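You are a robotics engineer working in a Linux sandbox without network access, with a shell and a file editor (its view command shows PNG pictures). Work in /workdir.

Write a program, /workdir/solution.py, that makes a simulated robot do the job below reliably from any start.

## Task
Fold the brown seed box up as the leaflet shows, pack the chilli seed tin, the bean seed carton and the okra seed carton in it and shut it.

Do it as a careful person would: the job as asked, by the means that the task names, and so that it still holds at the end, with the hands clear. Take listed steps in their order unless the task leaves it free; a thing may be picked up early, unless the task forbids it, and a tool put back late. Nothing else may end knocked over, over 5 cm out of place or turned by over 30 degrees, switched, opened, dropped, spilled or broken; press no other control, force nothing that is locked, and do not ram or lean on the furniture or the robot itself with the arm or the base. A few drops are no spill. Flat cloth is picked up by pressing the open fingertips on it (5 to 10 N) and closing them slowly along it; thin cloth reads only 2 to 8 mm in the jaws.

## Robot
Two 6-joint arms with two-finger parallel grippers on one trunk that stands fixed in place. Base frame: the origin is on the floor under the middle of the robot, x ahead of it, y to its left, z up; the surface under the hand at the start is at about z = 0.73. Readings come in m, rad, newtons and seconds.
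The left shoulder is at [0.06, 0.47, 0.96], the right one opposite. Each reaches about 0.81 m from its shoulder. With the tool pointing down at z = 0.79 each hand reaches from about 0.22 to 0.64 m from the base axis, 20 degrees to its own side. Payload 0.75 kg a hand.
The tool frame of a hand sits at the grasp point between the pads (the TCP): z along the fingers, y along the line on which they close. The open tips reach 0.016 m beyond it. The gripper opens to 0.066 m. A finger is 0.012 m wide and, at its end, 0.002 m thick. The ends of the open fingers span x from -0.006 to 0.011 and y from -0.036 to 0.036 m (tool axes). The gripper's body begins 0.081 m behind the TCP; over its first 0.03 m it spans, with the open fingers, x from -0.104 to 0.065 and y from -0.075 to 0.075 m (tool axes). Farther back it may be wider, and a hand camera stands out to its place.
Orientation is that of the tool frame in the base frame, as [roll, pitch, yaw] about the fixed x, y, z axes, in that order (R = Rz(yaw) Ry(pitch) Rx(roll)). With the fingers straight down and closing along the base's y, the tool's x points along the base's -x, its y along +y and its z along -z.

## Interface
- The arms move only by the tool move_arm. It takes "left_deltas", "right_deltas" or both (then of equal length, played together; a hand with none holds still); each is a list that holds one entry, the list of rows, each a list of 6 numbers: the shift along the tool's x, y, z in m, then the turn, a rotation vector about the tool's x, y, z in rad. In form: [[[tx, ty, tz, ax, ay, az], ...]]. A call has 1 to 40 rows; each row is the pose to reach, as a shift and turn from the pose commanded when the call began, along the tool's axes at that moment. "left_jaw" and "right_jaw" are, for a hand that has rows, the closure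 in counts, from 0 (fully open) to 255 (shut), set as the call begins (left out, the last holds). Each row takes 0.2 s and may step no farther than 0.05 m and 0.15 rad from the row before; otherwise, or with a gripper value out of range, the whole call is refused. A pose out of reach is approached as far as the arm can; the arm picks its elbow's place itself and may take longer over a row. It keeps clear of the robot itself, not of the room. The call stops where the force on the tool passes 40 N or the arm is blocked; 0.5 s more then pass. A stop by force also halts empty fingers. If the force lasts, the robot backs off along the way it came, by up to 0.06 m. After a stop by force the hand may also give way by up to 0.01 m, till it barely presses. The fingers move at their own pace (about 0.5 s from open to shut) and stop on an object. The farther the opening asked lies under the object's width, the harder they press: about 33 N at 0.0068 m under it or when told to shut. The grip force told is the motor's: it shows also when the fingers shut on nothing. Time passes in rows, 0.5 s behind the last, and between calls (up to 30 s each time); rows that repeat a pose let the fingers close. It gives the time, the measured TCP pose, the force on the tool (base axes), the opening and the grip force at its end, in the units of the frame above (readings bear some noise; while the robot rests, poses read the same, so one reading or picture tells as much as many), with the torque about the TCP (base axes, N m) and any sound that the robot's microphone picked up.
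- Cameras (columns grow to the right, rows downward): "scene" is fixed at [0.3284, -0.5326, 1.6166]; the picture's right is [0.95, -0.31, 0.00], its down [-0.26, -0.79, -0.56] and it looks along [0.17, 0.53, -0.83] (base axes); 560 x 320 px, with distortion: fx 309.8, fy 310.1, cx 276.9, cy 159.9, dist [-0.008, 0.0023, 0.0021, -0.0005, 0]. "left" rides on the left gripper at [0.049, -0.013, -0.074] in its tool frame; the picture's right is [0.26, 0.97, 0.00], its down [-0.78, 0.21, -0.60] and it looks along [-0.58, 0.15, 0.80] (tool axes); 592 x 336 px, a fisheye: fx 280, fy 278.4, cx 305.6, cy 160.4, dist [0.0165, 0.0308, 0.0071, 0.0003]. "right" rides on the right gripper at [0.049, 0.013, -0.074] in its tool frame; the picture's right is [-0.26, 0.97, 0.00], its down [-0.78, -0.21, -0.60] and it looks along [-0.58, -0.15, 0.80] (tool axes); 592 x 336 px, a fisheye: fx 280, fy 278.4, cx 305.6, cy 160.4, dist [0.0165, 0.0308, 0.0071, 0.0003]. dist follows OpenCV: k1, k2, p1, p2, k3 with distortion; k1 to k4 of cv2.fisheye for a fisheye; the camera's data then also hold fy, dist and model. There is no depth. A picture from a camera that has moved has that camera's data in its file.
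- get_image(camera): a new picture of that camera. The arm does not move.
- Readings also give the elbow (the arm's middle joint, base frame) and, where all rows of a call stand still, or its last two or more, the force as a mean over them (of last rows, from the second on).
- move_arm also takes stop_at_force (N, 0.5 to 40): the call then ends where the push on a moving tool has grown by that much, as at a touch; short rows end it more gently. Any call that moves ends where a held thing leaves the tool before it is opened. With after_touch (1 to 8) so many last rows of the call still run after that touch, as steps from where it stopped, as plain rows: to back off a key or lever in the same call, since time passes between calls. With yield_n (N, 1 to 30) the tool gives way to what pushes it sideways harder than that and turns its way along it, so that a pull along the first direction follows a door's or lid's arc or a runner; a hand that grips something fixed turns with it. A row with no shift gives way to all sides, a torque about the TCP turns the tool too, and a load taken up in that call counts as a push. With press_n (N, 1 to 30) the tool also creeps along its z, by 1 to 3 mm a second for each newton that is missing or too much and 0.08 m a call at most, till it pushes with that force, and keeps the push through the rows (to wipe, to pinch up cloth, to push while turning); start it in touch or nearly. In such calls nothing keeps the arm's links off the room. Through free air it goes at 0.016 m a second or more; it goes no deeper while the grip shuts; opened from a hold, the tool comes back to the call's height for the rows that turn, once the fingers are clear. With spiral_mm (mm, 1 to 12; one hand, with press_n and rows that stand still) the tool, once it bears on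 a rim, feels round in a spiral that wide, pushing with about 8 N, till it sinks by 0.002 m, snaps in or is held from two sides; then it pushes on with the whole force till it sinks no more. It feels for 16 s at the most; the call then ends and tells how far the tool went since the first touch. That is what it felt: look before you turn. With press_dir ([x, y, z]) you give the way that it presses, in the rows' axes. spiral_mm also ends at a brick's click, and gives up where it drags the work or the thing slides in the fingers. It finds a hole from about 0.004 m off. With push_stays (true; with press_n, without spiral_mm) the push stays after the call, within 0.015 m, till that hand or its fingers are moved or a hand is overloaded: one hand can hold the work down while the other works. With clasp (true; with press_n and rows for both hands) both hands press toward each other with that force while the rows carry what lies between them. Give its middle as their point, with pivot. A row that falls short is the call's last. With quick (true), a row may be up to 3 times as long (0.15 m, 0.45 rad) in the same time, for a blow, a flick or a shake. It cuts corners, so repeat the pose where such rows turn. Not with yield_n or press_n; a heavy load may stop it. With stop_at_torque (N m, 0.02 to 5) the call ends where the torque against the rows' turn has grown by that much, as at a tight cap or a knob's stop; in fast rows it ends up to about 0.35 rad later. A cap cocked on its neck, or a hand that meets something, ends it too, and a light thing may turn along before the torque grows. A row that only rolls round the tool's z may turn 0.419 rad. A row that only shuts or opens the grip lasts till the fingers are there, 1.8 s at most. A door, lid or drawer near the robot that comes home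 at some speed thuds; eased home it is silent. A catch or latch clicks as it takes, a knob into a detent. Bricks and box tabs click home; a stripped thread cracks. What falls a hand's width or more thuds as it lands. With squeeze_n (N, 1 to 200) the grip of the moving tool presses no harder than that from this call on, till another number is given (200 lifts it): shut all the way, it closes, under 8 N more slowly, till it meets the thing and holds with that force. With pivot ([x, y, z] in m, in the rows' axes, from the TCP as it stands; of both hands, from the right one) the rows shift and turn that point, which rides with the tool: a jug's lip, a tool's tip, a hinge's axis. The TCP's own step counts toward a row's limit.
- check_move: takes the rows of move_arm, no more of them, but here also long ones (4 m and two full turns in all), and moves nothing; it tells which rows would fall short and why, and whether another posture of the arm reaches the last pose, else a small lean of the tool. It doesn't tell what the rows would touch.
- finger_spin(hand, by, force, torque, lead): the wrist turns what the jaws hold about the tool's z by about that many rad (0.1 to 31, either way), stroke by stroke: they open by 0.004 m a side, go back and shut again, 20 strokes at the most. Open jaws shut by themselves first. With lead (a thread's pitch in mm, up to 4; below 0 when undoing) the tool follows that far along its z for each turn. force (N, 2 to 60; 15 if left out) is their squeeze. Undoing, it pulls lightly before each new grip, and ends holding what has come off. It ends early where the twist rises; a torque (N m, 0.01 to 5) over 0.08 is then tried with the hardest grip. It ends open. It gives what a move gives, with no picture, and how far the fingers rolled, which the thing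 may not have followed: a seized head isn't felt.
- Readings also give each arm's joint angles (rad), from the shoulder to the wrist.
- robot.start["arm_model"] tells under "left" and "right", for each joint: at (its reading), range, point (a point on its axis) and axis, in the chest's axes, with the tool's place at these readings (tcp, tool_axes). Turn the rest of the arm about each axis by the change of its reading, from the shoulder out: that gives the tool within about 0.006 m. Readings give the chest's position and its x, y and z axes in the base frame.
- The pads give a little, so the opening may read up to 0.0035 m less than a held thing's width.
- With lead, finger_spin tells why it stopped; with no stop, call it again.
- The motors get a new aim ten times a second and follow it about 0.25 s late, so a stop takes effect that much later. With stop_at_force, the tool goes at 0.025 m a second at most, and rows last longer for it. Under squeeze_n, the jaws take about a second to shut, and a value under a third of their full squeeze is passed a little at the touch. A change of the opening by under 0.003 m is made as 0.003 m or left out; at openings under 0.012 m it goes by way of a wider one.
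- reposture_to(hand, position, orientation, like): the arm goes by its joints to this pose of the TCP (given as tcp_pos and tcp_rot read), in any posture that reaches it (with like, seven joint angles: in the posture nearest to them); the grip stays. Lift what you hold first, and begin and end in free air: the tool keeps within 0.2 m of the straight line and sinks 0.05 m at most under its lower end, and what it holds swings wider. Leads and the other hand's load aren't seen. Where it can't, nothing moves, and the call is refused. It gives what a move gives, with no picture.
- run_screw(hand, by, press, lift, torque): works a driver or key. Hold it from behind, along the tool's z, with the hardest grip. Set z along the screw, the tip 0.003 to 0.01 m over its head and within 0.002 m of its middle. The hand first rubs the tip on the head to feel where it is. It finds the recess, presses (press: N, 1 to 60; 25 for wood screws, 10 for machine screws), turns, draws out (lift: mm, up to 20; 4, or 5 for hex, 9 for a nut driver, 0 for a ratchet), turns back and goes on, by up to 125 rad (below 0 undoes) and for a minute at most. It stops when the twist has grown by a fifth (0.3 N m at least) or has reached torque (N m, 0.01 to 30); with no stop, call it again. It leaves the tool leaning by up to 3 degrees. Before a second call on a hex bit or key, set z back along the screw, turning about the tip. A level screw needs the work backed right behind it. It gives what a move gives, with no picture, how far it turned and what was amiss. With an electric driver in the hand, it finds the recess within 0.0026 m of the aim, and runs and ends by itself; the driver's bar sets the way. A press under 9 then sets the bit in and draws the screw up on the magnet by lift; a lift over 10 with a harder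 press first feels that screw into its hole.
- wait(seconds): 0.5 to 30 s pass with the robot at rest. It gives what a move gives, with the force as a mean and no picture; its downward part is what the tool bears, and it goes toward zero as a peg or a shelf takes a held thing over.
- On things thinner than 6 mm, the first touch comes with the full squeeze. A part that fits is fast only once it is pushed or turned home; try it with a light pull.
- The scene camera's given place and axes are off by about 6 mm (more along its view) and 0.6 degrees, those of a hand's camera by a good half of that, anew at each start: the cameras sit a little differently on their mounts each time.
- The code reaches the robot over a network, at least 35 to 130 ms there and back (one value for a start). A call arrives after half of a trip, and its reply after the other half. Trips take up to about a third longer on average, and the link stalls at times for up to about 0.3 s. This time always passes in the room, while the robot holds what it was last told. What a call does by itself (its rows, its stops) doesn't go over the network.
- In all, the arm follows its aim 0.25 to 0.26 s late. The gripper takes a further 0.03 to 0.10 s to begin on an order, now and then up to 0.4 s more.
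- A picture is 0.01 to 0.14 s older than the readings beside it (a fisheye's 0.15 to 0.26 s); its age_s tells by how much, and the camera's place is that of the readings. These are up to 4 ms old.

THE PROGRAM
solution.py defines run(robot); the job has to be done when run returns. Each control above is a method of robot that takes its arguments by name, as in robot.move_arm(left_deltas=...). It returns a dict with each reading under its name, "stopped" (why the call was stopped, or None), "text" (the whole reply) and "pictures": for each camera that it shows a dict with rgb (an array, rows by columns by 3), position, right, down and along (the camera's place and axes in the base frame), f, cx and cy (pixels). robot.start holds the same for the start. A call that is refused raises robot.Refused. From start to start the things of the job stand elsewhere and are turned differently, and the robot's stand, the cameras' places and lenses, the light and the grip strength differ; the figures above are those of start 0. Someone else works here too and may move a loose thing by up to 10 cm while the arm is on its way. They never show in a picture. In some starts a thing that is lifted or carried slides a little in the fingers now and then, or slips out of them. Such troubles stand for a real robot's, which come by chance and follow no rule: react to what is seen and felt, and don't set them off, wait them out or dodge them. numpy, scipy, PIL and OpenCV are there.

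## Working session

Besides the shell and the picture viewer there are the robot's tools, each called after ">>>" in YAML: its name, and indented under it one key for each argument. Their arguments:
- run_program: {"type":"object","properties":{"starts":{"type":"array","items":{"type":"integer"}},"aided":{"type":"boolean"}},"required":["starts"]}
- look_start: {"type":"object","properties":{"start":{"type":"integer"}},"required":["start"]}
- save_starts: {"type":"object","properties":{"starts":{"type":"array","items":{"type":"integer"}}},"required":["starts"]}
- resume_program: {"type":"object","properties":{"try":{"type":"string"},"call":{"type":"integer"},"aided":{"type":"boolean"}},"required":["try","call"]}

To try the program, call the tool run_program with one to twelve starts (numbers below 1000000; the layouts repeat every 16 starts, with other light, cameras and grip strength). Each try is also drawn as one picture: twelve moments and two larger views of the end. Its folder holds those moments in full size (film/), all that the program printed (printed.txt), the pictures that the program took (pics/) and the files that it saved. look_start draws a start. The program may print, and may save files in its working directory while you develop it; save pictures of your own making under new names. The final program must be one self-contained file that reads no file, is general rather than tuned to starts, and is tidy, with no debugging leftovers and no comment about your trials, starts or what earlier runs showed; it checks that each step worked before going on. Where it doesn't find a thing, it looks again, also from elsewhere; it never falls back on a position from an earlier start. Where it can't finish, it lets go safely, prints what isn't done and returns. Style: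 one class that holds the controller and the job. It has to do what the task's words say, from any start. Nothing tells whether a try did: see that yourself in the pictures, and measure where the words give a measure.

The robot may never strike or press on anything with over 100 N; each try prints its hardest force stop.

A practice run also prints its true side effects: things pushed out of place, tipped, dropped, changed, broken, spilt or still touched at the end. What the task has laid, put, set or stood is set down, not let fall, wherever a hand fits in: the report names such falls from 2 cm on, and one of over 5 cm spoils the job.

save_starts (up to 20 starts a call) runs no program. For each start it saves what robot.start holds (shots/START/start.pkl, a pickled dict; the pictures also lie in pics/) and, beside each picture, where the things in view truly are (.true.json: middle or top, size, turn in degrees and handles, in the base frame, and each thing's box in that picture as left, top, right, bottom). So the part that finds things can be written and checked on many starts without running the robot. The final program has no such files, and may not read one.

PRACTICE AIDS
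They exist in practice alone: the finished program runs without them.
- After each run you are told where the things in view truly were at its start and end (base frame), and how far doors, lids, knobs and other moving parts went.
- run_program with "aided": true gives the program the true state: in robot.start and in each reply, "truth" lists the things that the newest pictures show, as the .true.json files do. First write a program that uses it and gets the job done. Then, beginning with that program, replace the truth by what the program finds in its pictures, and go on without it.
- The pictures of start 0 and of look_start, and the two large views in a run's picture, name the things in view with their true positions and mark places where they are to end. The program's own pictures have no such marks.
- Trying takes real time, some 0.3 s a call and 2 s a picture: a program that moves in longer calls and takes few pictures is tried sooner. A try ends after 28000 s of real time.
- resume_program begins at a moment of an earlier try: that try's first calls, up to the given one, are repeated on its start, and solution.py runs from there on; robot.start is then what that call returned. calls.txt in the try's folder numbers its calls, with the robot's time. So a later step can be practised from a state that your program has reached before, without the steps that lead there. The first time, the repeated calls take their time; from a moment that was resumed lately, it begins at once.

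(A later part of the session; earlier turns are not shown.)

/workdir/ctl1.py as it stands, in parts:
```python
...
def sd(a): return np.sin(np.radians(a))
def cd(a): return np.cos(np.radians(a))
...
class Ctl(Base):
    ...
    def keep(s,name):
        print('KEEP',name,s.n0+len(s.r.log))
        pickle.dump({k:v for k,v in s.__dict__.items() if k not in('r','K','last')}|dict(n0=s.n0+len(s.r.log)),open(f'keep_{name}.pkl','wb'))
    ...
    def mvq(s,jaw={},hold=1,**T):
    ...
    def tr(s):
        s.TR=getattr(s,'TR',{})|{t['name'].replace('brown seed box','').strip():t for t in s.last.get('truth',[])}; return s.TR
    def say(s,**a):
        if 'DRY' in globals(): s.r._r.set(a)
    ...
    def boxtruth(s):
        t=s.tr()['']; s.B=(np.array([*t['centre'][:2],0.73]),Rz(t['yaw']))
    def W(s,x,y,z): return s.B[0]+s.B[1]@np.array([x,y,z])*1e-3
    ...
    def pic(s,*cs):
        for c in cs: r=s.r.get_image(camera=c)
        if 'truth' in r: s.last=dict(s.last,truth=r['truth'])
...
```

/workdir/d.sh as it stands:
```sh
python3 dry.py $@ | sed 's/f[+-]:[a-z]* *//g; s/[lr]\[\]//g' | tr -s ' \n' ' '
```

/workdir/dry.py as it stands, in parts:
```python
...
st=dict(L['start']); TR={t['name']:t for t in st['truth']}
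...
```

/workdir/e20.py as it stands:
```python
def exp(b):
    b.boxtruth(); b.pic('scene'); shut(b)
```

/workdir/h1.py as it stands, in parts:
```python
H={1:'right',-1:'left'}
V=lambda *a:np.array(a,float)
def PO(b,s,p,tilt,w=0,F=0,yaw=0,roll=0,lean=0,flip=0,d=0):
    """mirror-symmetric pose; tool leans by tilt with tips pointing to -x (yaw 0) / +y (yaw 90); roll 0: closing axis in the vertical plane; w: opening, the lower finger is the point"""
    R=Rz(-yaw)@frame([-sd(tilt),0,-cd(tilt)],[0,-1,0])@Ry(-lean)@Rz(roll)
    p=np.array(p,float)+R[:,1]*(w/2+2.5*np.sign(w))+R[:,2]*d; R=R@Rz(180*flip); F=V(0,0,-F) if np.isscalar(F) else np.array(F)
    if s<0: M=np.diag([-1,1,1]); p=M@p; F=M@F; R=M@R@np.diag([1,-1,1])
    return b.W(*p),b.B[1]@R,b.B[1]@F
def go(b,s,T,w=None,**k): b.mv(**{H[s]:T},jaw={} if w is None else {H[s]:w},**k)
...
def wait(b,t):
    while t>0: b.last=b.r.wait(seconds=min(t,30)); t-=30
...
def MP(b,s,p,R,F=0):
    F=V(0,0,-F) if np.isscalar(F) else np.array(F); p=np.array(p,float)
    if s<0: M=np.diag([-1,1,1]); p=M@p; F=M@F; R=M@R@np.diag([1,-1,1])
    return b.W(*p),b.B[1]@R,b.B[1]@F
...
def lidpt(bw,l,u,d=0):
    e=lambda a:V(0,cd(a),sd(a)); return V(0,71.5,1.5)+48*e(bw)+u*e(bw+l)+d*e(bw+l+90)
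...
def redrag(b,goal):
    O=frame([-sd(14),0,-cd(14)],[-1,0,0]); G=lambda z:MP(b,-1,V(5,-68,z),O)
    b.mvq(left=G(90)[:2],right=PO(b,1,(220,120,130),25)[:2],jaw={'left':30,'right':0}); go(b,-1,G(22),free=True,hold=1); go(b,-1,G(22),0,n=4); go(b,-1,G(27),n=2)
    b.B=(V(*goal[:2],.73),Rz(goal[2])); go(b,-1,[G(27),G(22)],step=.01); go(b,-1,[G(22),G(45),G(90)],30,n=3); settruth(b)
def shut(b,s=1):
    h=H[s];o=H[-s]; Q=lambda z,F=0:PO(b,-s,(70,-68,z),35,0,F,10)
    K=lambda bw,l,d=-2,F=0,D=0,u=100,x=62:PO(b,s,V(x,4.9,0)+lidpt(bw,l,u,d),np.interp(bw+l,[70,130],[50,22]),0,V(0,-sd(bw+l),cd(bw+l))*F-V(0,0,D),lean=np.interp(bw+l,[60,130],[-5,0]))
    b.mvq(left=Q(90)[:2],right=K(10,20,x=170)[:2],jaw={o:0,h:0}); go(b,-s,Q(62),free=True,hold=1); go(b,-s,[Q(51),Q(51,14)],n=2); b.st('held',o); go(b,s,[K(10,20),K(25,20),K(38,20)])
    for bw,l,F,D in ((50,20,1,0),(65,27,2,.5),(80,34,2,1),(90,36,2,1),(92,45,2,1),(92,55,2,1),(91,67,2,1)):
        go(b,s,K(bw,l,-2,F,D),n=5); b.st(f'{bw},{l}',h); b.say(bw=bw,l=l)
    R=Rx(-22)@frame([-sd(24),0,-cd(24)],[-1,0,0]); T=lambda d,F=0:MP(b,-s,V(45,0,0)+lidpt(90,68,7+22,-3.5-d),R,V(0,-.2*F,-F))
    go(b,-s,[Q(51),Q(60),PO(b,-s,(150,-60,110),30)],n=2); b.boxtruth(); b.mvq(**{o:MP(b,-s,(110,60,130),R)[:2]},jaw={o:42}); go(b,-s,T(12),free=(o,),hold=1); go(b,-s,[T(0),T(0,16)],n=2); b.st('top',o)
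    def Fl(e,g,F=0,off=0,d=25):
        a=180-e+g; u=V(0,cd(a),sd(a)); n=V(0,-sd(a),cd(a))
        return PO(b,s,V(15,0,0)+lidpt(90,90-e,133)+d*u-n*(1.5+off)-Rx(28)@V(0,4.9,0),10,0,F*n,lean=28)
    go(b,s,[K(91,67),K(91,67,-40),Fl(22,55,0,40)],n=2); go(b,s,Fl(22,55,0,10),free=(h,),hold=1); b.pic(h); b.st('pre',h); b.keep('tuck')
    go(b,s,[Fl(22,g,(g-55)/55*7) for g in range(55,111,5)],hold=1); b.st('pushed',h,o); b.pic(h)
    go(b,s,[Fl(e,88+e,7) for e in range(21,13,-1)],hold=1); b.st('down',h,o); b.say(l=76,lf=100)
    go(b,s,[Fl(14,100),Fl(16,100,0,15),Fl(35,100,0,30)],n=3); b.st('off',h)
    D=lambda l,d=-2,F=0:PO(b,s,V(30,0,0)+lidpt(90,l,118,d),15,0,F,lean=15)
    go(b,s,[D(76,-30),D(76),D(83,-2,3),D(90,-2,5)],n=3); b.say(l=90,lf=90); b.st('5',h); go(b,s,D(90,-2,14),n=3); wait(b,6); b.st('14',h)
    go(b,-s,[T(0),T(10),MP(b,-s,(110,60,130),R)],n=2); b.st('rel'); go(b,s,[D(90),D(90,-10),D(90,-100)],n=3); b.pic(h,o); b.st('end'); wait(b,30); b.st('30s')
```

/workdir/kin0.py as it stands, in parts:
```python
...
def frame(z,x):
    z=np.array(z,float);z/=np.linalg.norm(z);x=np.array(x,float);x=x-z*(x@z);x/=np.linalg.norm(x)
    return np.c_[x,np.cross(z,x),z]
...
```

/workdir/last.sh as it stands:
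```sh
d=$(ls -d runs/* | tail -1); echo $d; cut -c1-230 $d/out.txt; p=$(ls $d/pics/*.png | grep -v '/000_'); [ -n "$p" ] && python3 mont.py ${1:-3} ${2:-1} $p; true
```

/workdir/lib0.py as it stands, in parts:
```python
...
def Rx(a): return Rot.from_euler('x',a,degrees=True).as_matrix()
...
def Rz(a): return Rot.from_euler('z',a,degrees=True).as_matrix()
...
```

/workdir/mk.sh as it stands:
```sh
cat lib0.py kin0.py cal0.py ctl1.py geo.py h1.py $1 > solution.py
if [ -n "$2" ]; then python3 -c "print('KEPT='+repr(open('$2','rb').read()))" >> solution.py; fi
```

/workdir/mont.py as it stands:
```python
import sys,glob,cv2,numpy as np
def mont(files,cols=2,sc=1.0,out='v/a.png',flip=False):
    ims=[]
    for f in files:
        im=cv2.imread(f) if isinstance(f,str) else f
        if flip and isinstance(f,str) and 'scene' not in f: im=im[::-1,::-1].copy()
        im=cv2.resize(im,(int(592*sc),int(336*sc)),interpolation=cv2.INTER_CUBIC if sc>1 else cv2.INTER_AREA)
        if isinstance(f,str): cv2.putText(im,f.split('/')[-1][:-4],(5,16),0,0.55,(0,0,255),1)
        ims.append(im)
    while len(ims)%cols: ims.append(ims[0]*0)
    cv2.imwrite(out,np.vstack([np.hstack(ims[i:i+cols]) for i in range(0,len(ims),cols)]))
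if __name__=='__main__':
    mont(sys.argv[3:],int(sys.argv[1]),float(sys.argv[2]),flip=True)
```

```bash
cd /workdir && sh last.sh 3 0.8 | cut -c1-190
```

```text
runs/050_start14
held #97 | l -70.2,-67.3,51.4 e -0,1,0 F 2,3,18 w0.0 | box 1,0,2 y-107 t0 iw=97
50,20 #99 | r 61.1,142.1,129.9 e -1,-1,-2 F -12,11,-6 w0.0 | box -0,1,2 y-107 t0 bw=56 iw=93 l=22 wt=86
65,27 #100 | r 62.3,91.7,141.9 e 0,-4,-3 F -9,8,-5 w0.0 | box -0,1,2 y-107 t0 bw=69 l=27 rbe=88
80,34 #101 | r 63.5,42.6,137.7 e 1,-3,-3 F 2,-0,-7 w0.0 | box -0,1,2 y-107 t0 lbe=89 l=28 rbe=89
90,36 #102 | r 64.5,18.0,128.4 e 2,-1,-3 F 15,-3,2 w0.0 | box -0,1,2 y-107 t0 l=39
92,45 #103 | r 65.0,2.5,116.1 e 3,-0,-3 F -4,3,7 w0.0 | box -0,1,2 y-107 t0 l=50
92,55 #104 | r 65.4,-8.1,102.1 e 3,-0,-4 F -4,3,6 w0.0 | box -0,1,2 y-107 t0 bw=90 l=60 wt=88
91,67 #105 | r 63.3,-10.1,95.4 e 1,6,7 F 0,4,16 w0.0 | box -0,1,1 y-107 t0 iw=92 l=63
top #109 | l -44.5,45.1,60.8 e 1,-1,-3 F 4,18,17 w42.0 | box 1,-1,1 y-107 t0 l=83
pre #112 | r 14.7,-82.7,94.7 e -0,1,2 F -5,-1,4 w0.0 | box 1,-1,1 y-107 t0 lf=51
KEEP tuck 112
pushed #113 | r 21.6,-40.6,70.8 e 7,18,-1 F -3,-1,2 w0.0 | l -44.1,44.3,60.6 e 1,-2,-3 F 1,12,19 w41.8 | box 1,-1,1 y-107 t0 
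down #115 | r 20.8,-43.6,59.9 e 6,21,5 F 6,1,9 w0.0 | l -44.1,43.9,60.4 e 1,-2,-3 F 1,11,18 w42.0 | box 2,-2,1 y-107 t0 l=86 lf=26
off #116 | r 15.2,-81.8,111.0 e 0,-1,-3 F 1,1,-7 w0.0 | box 1,-3,1 y-107 t0 lbe=91 lf=35 rbe=91
5 #117 | r 32.2,-45.3,54.9 e 2,1,3 F 3,-1,17 w0.0 | box 1,-3,1 y-107 t0 l=88 lf=3
14 #119 | r 32.5,-45.1,52.8 e 3,1,1 F -5,2,20 w0.0 | box 1,-3,1 y-107 t0 lf=-30
rel #120 | box 1,-3,1 y-107 t0 lbe=90 l=90 rbe=90
end #123 | box 2,-8,1 y-109 t0 bw=82 l=61 lf=-4
30s #124 | box 2,-8,1 y-109 t0 bw=80
```

```bash
cd /workdir && python3 - <<'E'
s=open('h1.py').read()
s=s[:s.index('def shut(')]+'''def shut(b,s=1):
    h=H[s];o=H[-s]; Q=lambda z,F=0,Fy=0:PO(b,-s,(81,-69,z),40,0,V(0,Fy,-F),5)
    def K(bw,l,F=0,D=0,u=100,x=62,lean=None,w=0,d=-2,Fy=0):
        a=bw+l; t=np.interp(a,[70,130],[48,24]); lean=np.interp(a,[60,120,158],[-5,0,-22]) if lean is None else lean
        return MP(b,s,V(x,2.5*sd(a),4.9*sd(t))+lidpt(bw,l,u,d)-Rx(lean)@V(0,w/2,0),Rx(lean)@frame([-sd(t),0,-cd(t)],[-1,0,0]),V(0,-sd(a),cd(a))*F+V(0,Fy,-D))
    b.mvq(left=Q(90)[:2],right=K(10,20,x=170)[:2],jaw={o:0,h:0}); go(b,-s,Q(62),free=True,hold=1); go(b,-s,[Q(51),Q(51,20)],n=2); b.st('held',o); go(b,s,[K(10,20),K(25,20),K(38,20)])
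    for bw,l,F,D,u,x in ((50,20,1,0,100,62),(65,27,1,0,100,62),(80,34,1,0,104,50),(90,36,1,0,108,30),(91,45,1,0,112,0),(91,55,1,0,116,-20),(90,68,1,0,120,-35)):
        go(b,s,K(bw,l,F,D,u,x),n=5); b.st(f'{bw},{l}',h); b.say(bw=bw,l=l)
    def T(e,f,d=29,U=95,Fy=0,D=0):
        a,c=133-U+d*cd(f)+1.5,d*sd(f)+1.5; w=np.hypot(a,c)
        return K(90,90-e,1,D,U,-35,np.degrees(np.arctan2(c,a))-e,w,Fy=Fy),w
    go(b,s,*T(22,0,25),n=4); b.pic(h); b.st('open',h); b.keep('tuck')
    for f in (50,70,90,110):
        go(b,s,*T(22,f,Fy=max(0,f-55)/55*3),n=4); b.st(f'f{f}',h); b.say(lf=f)
    b.pic(h)
    for e in (17,12,9): go(b,s,T(e,108,Fy=3)[0],n=4); b.st(f'e{e}',h); b.say(l=90-e)
    D=lambda l,d=-2,F=0,u=95:K(90,l,0,F,u,-30,-18,42,d)
    go(b,s,D(82,F=2),n=5); b.st('off',h); b.say(l=84)
    go(b,-s,[Q(51),Q(58),PO(b,-s,(150,-60,110),30)],n=2)
    go(b,s,D(90,-2,5),n=3); b.say(l=90,lf=90); b.st('5',h); go(b,s,D(90,-2,14),n=3); wait(b,6); b.st('14',h)
    go(b,s,[D(90),D(90,-10),D(90,-100)],n=3); b.pic(h,o); b.st('end'); wait(b,30); b.st('30s'); wait(b,30); b.st('60s'); b.keep('end')
'''
open('h1.py','w').write(s)
E
sh mk.sh e20.py runs/049_start14/keep_rest.pkl; sh d.sh runs/049_start14 46
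```

```text
 -- held -- 50,20 -- 65,27 -- 80,34 -- 90,36 -- 91,45 -- 91,55 -- 90,68 -- open KEEP tuck 107 -- f50 Traceback (most recent call last): File "<string>", line 193, in run File "<string>", line 458, in exp File "<string>", line 449, in shut File "<string>", line 245, in go RuntimeError: reach right [0.3299 0.0911 0.8149] [ 1.1801 0.8081 1.1741 -0.2101 0.7447 3.0191] 
```

```bash
cd /workdir && sed -i 's/b.mvq(left=Q(90)\[:2\],right=K(10,20,x=170)\[:2\],/b.mvq(**{o:Q(90)[:2],h:K(10,20,x=170)[:2]},/' h1.py; sed -i 's/shut(b)/shut(b,-1)/' e20.py; sh mk.sh e20.py runs/049_start14/keep_rest.pkl; sh d.sh runs/049_start14 46
```

```text
Traceback (most recent call last): File "<string>", line 193, in run File "<string>", line 458, in exp File "<string>", line 441, in shut File "<string>", line 159, in mvq RuntimeError: reach left [0.6093 0.1469 0.7917] [0.2553 1.2233 0.0312 0.9032 1.6589 1.6721] 
```

```bash
cd /workdir && sed -i 's/h:K(10,20,x=170)/h:K(12,20,x=140,u=90)/; s/go(b,s,\[K(10,20),K(25,20),/go(b,s,[K(12,20,u=90),K(25,20,u=92),/; s/\[60,120,158\],\[-5,0,-22\]/[30,60,120,158],[8,0,0,-22]/' h1.py; sed -i 's/shut(b,-1)/redrag(b,(.35,.04,-100)); shut(b,-1)/' e20.py; sh mk.sh e20.py runs/049_start14/keep_rest.pkl; sh d.sh runs/049_start14 46
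```

```text
 sing 0.15 sing 0.15 -- held -- 50,20 -- 65,27 -- 80,34 -- 90,36 -- 91,45 -- 91,55 -- 90,68 -- open KEEP tuck 113 -- f50 -- f70 -- f90 -- f110 sing 0.13 -- e17 Traceback (most recent call last): File "<string>", line 193, in run File "<string>", line 458, in exp File "<string>", line 451, in shut File "<string>", line 245, in go RuntimeError: reach left [0.3072 0.012 0.7993] [ 1.1103 0.475 1.9417 -0.8045 0.1231 3.0636] 
```

```bash
cd /workdir && sed -i 's/        a,c=133-U/        U=np.interp(f,[50,110],[95,80]); a,c=133-U/; s/\[70,130\],\[48,24\]/[70,130],[48,14]/; s/,U,-35,/,U,-25,/; s/120,-35))/120,-25))/; s/u,-30,-18,42,d/u,-20,-18,54,d/; s/F=0,u=95:K(90/F=0,u=85:K(90/' h1.py; sed -i 's/(.35,.04,-100)/(.36,.03,-102)/' e20.py; sh mk.sh e20.py runs/049_start14/keep_rest.pkl; sh d.sh runs/049_start14 46
```

```text
 sing 0.14 sing 0.14 -- held -- 50,20 -- 65,27 -- 80,34 -- 90,36 -- 91,45 -- 91,55 -- 90,68 -- open KEEP tuck 113 -- f50 -- f70 GAP 30 -- f90 GAP 29 -- f110 -- e17 -- e12 -- e9 -- off -- 5 -- 14 -- end -- 30s -- 60s KEEP end 131 
```

>>> resume_program:
  try: "runs/049_start14"
  call: 268
  aided: true

```text
start 14: the program ran to its end; ended at 863 s after 38 calls; force stops 0; side effects: none; picture: runs/051_start14/film.png
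truly, at the start (base frame, m): brown seed box middle [0.358, -0.017, 0.731], turned -88.0 degrees; chilli seed tin middle [0.395, 0.308, 0.74], turned -80.0 degrees; brown seed box inside top [0.359, -0.017, 0.733], turned -88.0 degrees; bean seed carton middle [0.352, -0.334, 0.74], turned -68.0 degrees; okra seed carton middle [0.45, -0.311, 0.74], turned -93.0 degrees; brown seed box left front ear middle [0.257, 0.096, 0.731], turned to -0.0 degrees (shut 90.0, open 0.0); brown seed box front wall middle [0.262, -0.02, 0.731], turned to -0.0 degrees (shut 90.0, open 0.0); brown seed box left side middle [0.354, 0.099, 0.731], turned to 0.0 degrees (shut 90.0, open 0.0); brown seed box wall top middle [0.234, -0.021, 0.731], turned to -0.0 degrees (shut 90.0, open 0.0); brown seed box inner wall middle [0.208, -0.021, 0.731], turned to -0.0 degrees (shut 90.0, open 0.0); brown seed box left back ear middle [0.449, 0.101, 0.731], turned to 0.0 degrees (shut 90.0, open 0.0); brown seed box right side middle [0.361, -0.133, 0.731], turned to 0.0 degrees (shut 90.0, open 0.0); brown seed box back wall middle [0.453, -0.014, 0.731], turned to -0.0 degrees (shut 90.0, open 0.0); brown seed box right front ear middle [0.264, -0.135, 0.731], turned to -0.0 degrees (shut 90.0, open 0.0); brown seed box right back ear middle [0.456, -0.13, 0.731], turned to 0.0 degrees (shut 90.0, open 0.0); brown seed box left lid wing middle [0.544, 0.093, 0.731], turned to 0.0 degrees (shut 90.0, open 0.0)
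truly, at the end (base frame, m): brown seed box middle [0.358, 0.029, 0.731], turned -114.0 degrees; chilli seed tin middle [0.395, 0.308, 0.74], turned -80.0 degrees; brown seed box inside top [0.359, 0.028, 0.733], turned -114.0 degrees; bean seed carton middle [0.352, -0.334, 0.74], turned -68.0 degrees; okra seed carton middle [0.45, -0.311, 0.74], turned -93.0 degrees; brown seed box right side middle [0.321, -0.055, 0.756], turned to 88.8 degrees (shut 90.0, open 0.0); brown seed box wall top middle [0.295, 0.056, 0.78], turned to 80.3 degrees (shut 90.0, open 0.0); brown seed box inner wall middle [0.299, 0.055, 0.757], turned to 98.8 degrees (shut 90.0, open 0.0); brown seed box front wall middle [0.292, 0.058, 0.756], turned to 89.5 degrees (shut 90.0, open 0.0); brown seed box right back ear middle [0.396, -0.059, 0.756], turned to 86.3 degrees (shut 90.0, open 0.0); brown seed box right lid wing middle [0.457, -0.111, 0.82], turned to 88.4 degrees (shut 90.0, open 0.0); brown seed box left side middle [0.395, 0.113, 0.756], turned to 88.8 degrees (shut 90.0, open 0.0); brown seed box left back ear middle [0.448, 0.06, 0.756], turned to 86.3 degrees (shut 90.0, open 0.0); brown seed box back wall middle [0.442, -0.008, 0.744], turned to 32.2 degrees (shut 90.0, open 0.0); brown seed box lid middle [0.503, -0.035, 0.805], turned to 14.1 degrees (shut 90.0, open 0.0); brown seed box left lid wing middle [0.528, 0.05, 0.82], turned to 85.0 degrees (shut 90.0, open 0.0)
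truly, parts that move: brown seed box left front ear turns from 90 (shut) to 0 (open) degrees: -0 at the start, -0 to -0 on the way, -0 at the end; brown seed box front wall turns from 90 (shut) to 0 (open) degrees: -0 at the start, -0 to 89.7 on the way, 89.5 at the end; brown seed box left side turns from 90 (shut) to 0 (open) degrees: 0 at the start, 0 to 88.8 on the way, 88.8 at the end; brown seed box wall top turns from 90 (shut) to 0 (open) degrees: -0 at the start, -0 to 81 on the way, 80.3 at the end; brown seed box inner wall turns from 90 (shut) to 0 (open) degrees: -0 at the start, -0 to 99.5 on the way, 98.8 at the end; brown seed box left back ear turns from 90 (shut) to 0 (open) degrees: 0 at the start, 0 to 86.5 on the way, 86.3 at the end; brown seed box right side turns from 90 (shut) to 0 (open) degrees: 0 at the start, 0 to 88.8 on the way, 88.8 at the end; brown seed box back wall turns from 90 (shut) to 0 (open) degrees: -0 at the start, -0 to 32.8 on the way, 32.2 at the end
```

```bash
cd /workdir && sh last.sh 3 0.8 | cut -c1-190
```

```text
runs/051_start14
sing 0.14
sing 0.14
held #103 | r 101.2,-69.9,23.2 e 20,-1,-28 F -1,-1,1 w0.0 | box -19,18,1 y-106 t0 bw=30 llw=85 l=14
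50,20 #105 | l -61.6,138.7,131.7 e 0,-2,-4 F 4,21,-5 w0.0 | box 2,-1,1 y-113 t0 bw=33
65,27 #106 | l -63.1,91.0,145.7 e -1,-2,-2 F 6,17,-4 w0.0 | box 2,-1,1 y-113 t0 
80,34 #107 | l -49.6,40.1,144.6 e 0,-2,-2 F 6,13,-4 w0.0 | box 2,-1,1 y-113 t0 
90,36 #108 | l -29.7,9.7,137.3 e 0,-2,-2 F -9,-13,-1 w0.0 | box 2,-1,1 y-113 t0 
91,45 #109 | l 1.0,-7.6,129.5 e 1,-1,-0 F -9,-14,0 w0.0 | box 2,-1,1 y-113 t0 
91,55 #110 | l 19.9,-23.5,116.7 e -0,-0,-0 F -11,-14,-1 w0.0 | box 2,-1,1 y-113 t0 
90,68 #111 | l 25.4,-38.5,96.9 e 0,-0,-1 F -10,-13,2 w0.0 | box 2,-1,1 y-113 t0 
open #113 | l 23.7,-45.2,96.2 e -1,-0,-3 F 12,16,-4 w64.9 | box 2,-1,1 y-113 t0 
KEEP tuck 113
f50 #114 | l 23.6,-47.2,84.9 e -1,-1,-3 F 11,12,-4 w64.9 | box 2,-1,1 y-113 t0 
f70 #115 | l 24.3,-41.0,80.9 e -1,-0,-2 F 11,12,-4 w61.9 | box 2,-1,1 y-113 t0 
f90 #116 | l 23.2,-32.4,77.4 e -2,2,-2 F 11,12,-5 w58.0 | box 2,-1,1 y-113 t0 
f110 #117 | l 24.1,-22.5,77.6 e -1,5,0 F -9,-9,3 w52.9 | box 2,-1,1 y-113 t0 
e17 #119 | l 23.0,-25.9,68.0 e -2,4,-1 F 10,10,-5 w52.9 | box 2,-1,1 y-113 t0 
e12 #120 | l 24.0,-27.5,60.3 e -1,4,1 F 6,7,-2 w52.9 | box 2,-1,1 y-113 t0 
e9 #121 | l 23.5,-28.7,53.7 e -2,3,-1 F 1,3,5 w52.9 | box 2,-1,1 y-113 t0 
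off #122 | l 19.4,-37.9,70.6 e -1,-0,-2 F -9,-14,2 w52.9 | box 2,-2,1 y-114 t0 
5 #124 | l 16.9,-39.9,54.0 e -3,-1,-7 F 1,2,4 w52.9 | box 2,-2,1 y-114 t0 
14 #126 | l 12.9,-43.0,43.5 e -7,-4,-18 F -2,-3,7 w52.9 | box 1,-2,1 y-114 t0 
end #129 | box 1,-2,1 y-114 t0 
30s #130 | box 1,-2,1 y-114 t0 
60s #131 | box 1,-2,1 y-114 t0 
KEEP end 131
```

```bash
cd /workdir && python3 - <<'E'
s=open('h1.py').read()
s=s.replace("Q=lambda z,F=0,Fy=0:PO(b,-s,(81,-69,z),40,0,V(0,Fy,-F),5)","Q=lambda x,y,z,lean,Fy=0,t=15:MP(b,-s,(x,y,z),Rx(lean)@frame([-sd(t),0,-cd(t)],[1,0,0]),V(0,Fy,0))")
s=s.replace("o:Q(90)[:2],h:K(12,20,x=140","o:Q(-10,-95,100,18)[:2],h:K(12,20,x=140").replace("go(b,-s,Q(62),free=True,hold=1); go(b,-s,[Q(51),Q(51,20)],n=2); b.st('held',o)","go(b,-s,Q(-15,-88,35,18),free=True,hold=1); go(b,-s,Q(-15,-77,35,18),n=3); b.st('held',o)")
s=s.replace("(65,27,1,0,100,62),(80,34,1,0,104,50),(90,36,1,0,108,30),(91,45,1,0,112,0),(91,55,1,0,116,-20),(90,68,1,0,120,-25)):","(65,27,1,0,100,55),(80,34,1,0,100,45),(90,40,1,0,100,35),(91,55,1,0,105,30),(90,68,1,0,120,25)):")
s=s.replace("b.say(bw=bw,l=l)\n    def T(","b.say(bw=bw,l=l)\n        if l==40: go(b,-s,[Q(-10,-90,35,18),Q(130,-90,60,10),Q(200,-20,90,0,t=25),Q(190,120,80,0,t=25),Q(60,115,45,-8,t=28)]); b.st('away')\n    b.boxtruth(); go(b,-s,Q(-15,92,38,-10,t=28),free=(o,),hold=1); go(b,-s,Q(-15,78,38,-10,t=28),n=3); b.st('stop',o)\n    def T(")
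s=s.replace(",U,-25,",",U,25,").replace("u,-20,-18,54,d","u,25,-18,54,d").replace("    go(b,-s,[Q(51),Q(58),PO(b,-s,(150,-60,110),30)],n=2)\n","")
s=s.replace("    go(b,s,[D(90),D(90,-10)","    go(b,-s,[Q(-15,92,38,-10,t=28),Q(100,110,120,0,t=25)]); go(b,s,[D(90),D(90,-10)")
s+='''def pack(b,name,s,at,close,tilt,wid):
    h=H[s]; t=b.tr()[name]; c=V(*t['centre'][:2],.73)
    R1=b.B[1]@(frame([-s*sd(tilt),0,-cd(tilt)],[s,0,0]) if close=='y' else frame([0,0,-1],[0,-1,0]))
    a1=np.degrees(np.arctan2(R1[1,1],R1[0,1])); R0=R1 if s<0 else Rz((t['yaw']+90-a1+90)%180-90)@R1; Z=lambda z:V(0,0,z*1e-3)
    b.mvq(**{h:(c+Z(90),R0)},jaw={h:66}); go(b,s,(c+Z(30),R0),free=(h,),hold=1); go(b,s,(c+Z(6),R0),n=3); go(b,s,(c+Z(6),R0),0,n=8,kw=dict(squeeze_n=6)); b.st('grip',h)
    go(b,s,(c+Z(90),R0)); b.mvq(**{h:(b.W(*at,90),R1)}); go(b,s,(b.W(*at,25),R1),free=(h,),hold=1); go(b,s,(b.W(*at,9),R1),n=3)
    go(b,s,(b.W(*at,9),R1),wid+7,n=3,kw=dict(squeeze_n=200)); go(b,s,(b.W(*at,100),R1)); b.pic(h); b.st('put',h); print((np.array(b.tr()[name]['centre'])-b.B[0])@b.B[1]*1e3)
    b.mvq(**{h:PO(b,s,(220,0,130),15)[:2]})
'''
open('h1.py','w').write(s)
E
cat > e20.py <<'E'
def exp(b):
    b.boxtruth(); b.pic('scene'); redrag(b,(.36,.02,-102)); b.mvq(left=PO(b,-1,(220,0,130),15)[:2])
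    b.TR.update({'okra seed carton':dict(centre=[.45,-.311],yaw=-93),'bean seed carton':dict(centre=[.352,-.334],yaw=-68),'chilli seed tin':dict(centre=[.395,.308],yaw=0)})
    pack(b,'okra seed carton',1,(-40,-20),'y',18,40); pack(b,'bean seed carton',1,(42,0),'x',0,45); pack(b,'chilli seed tin',-1,(-28,29),'x',0,51)
    b.pic('scene'); b.boxtruth(); b.keep('packed'); shut(b,-1)
E
sh mk.sh e20.py runs/049_start14/keep_rest.pkl; sh d.sh runs/049_start14 46
```

```text
 -- grip -- put [305.0548 156.8521 10. ] -- grip -- put [347.9275 65.7756 10. ] -- grip -- put [-288.9834 -25.6434 10. ] KEEP packed 138 -- held -- 50,20 -- 65,27 -- 80,34 -- 90,40 r[rail:lf] -- away -- 91,55 -- 90,68 GAP 26 GAP 13 -- stop GAP 9 -- open KEEP tuck 153 GAP 23 -- f50 -- f70 -- f90 -- f110 -- e17 -- e12 -- e9 GAP 16 -- off GAP 16 -- 5 GAP 16 -- 14 GAP 29 -- end -- 30s -- 60s KEEP end 171 
```

```bash
cd /workdir && ls && wc -l *.py && cat mk.sh d.sh last.sh
```

```text
all.py
an1.py
an2.py
an3.py
an4.py
an5.py
an6.py
cal0.py
ctl0.py
ctl1.py
d.sh
dry.py
e1.py
e10.py
e11.py
e12.py
e13.py
e14.py
e15.py
e16.py
e17.py
e18.py
e19.py
e2.py
e20.py
e3.py
e4.py
e5.py
e6.py
e7.py
e8.py
e9.py
fits.pkl
geo.py
h1.py
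kin0.py
last.sh
lg.py
lib0.py
mk.sh
mont.py
mounts.pkl
pics
runs
shots
solution.py
start0
top.py
tr.py
v
vis0.py
vis1.py
     2 all.py
    23 an1.py
     9 an2.py
    29 an3.py
    26 an4.py
    46 an5.py
    31 an6.py
     2 cal0.py
    73 ctl0.py
   109 ctl1.py
    36 dry.py
    13 e1.py
    35 e10.py
    19 e11.py
    21 e12.py
    11 e13.py
     7 e14.py
     8 e15.py
     6 e16.py
    13 e17.py
     4 e18.py
     5 e19.py
    19 e2.py
     5 e20.py
    22 e3.py
    29 e4.py
    20 e5.py
     9 e6.py
    19 e7.py
     9 e8.py
    18 e9.py
    41 geo.py
   229 h1.py
    37 kin0.py
    11 lg.py
    47 lib0.py
    13 mont.py
   471 solution.py
    14 top.py
     6 tr.py
    29 vis0.py
    63 vis1.py
  1639 total
cat lib0.py kin0.py cal0.py ctl1.py geo.py h1.py $1 > solution.py
if [ -n "$2" ]; then python3 -c "print('KEPT='+repr(open('$2','rb').read()))" >> solution.py; fi
python3 dry.py $@ | sed 's/f[+-]:[a-z]* *//g; s/[lr]\[\]//g' | tr -s ' \n' ' '
d=$(ls -d runs/* | tail -1); echo $d; cut -c1-230 $d/out.txt; p=$(ls $d/pics/*.png | grep -v '/000_'); [ -n "$p" ] && python3 mont.py ${1:-3} ${2:-1} $p; true
```

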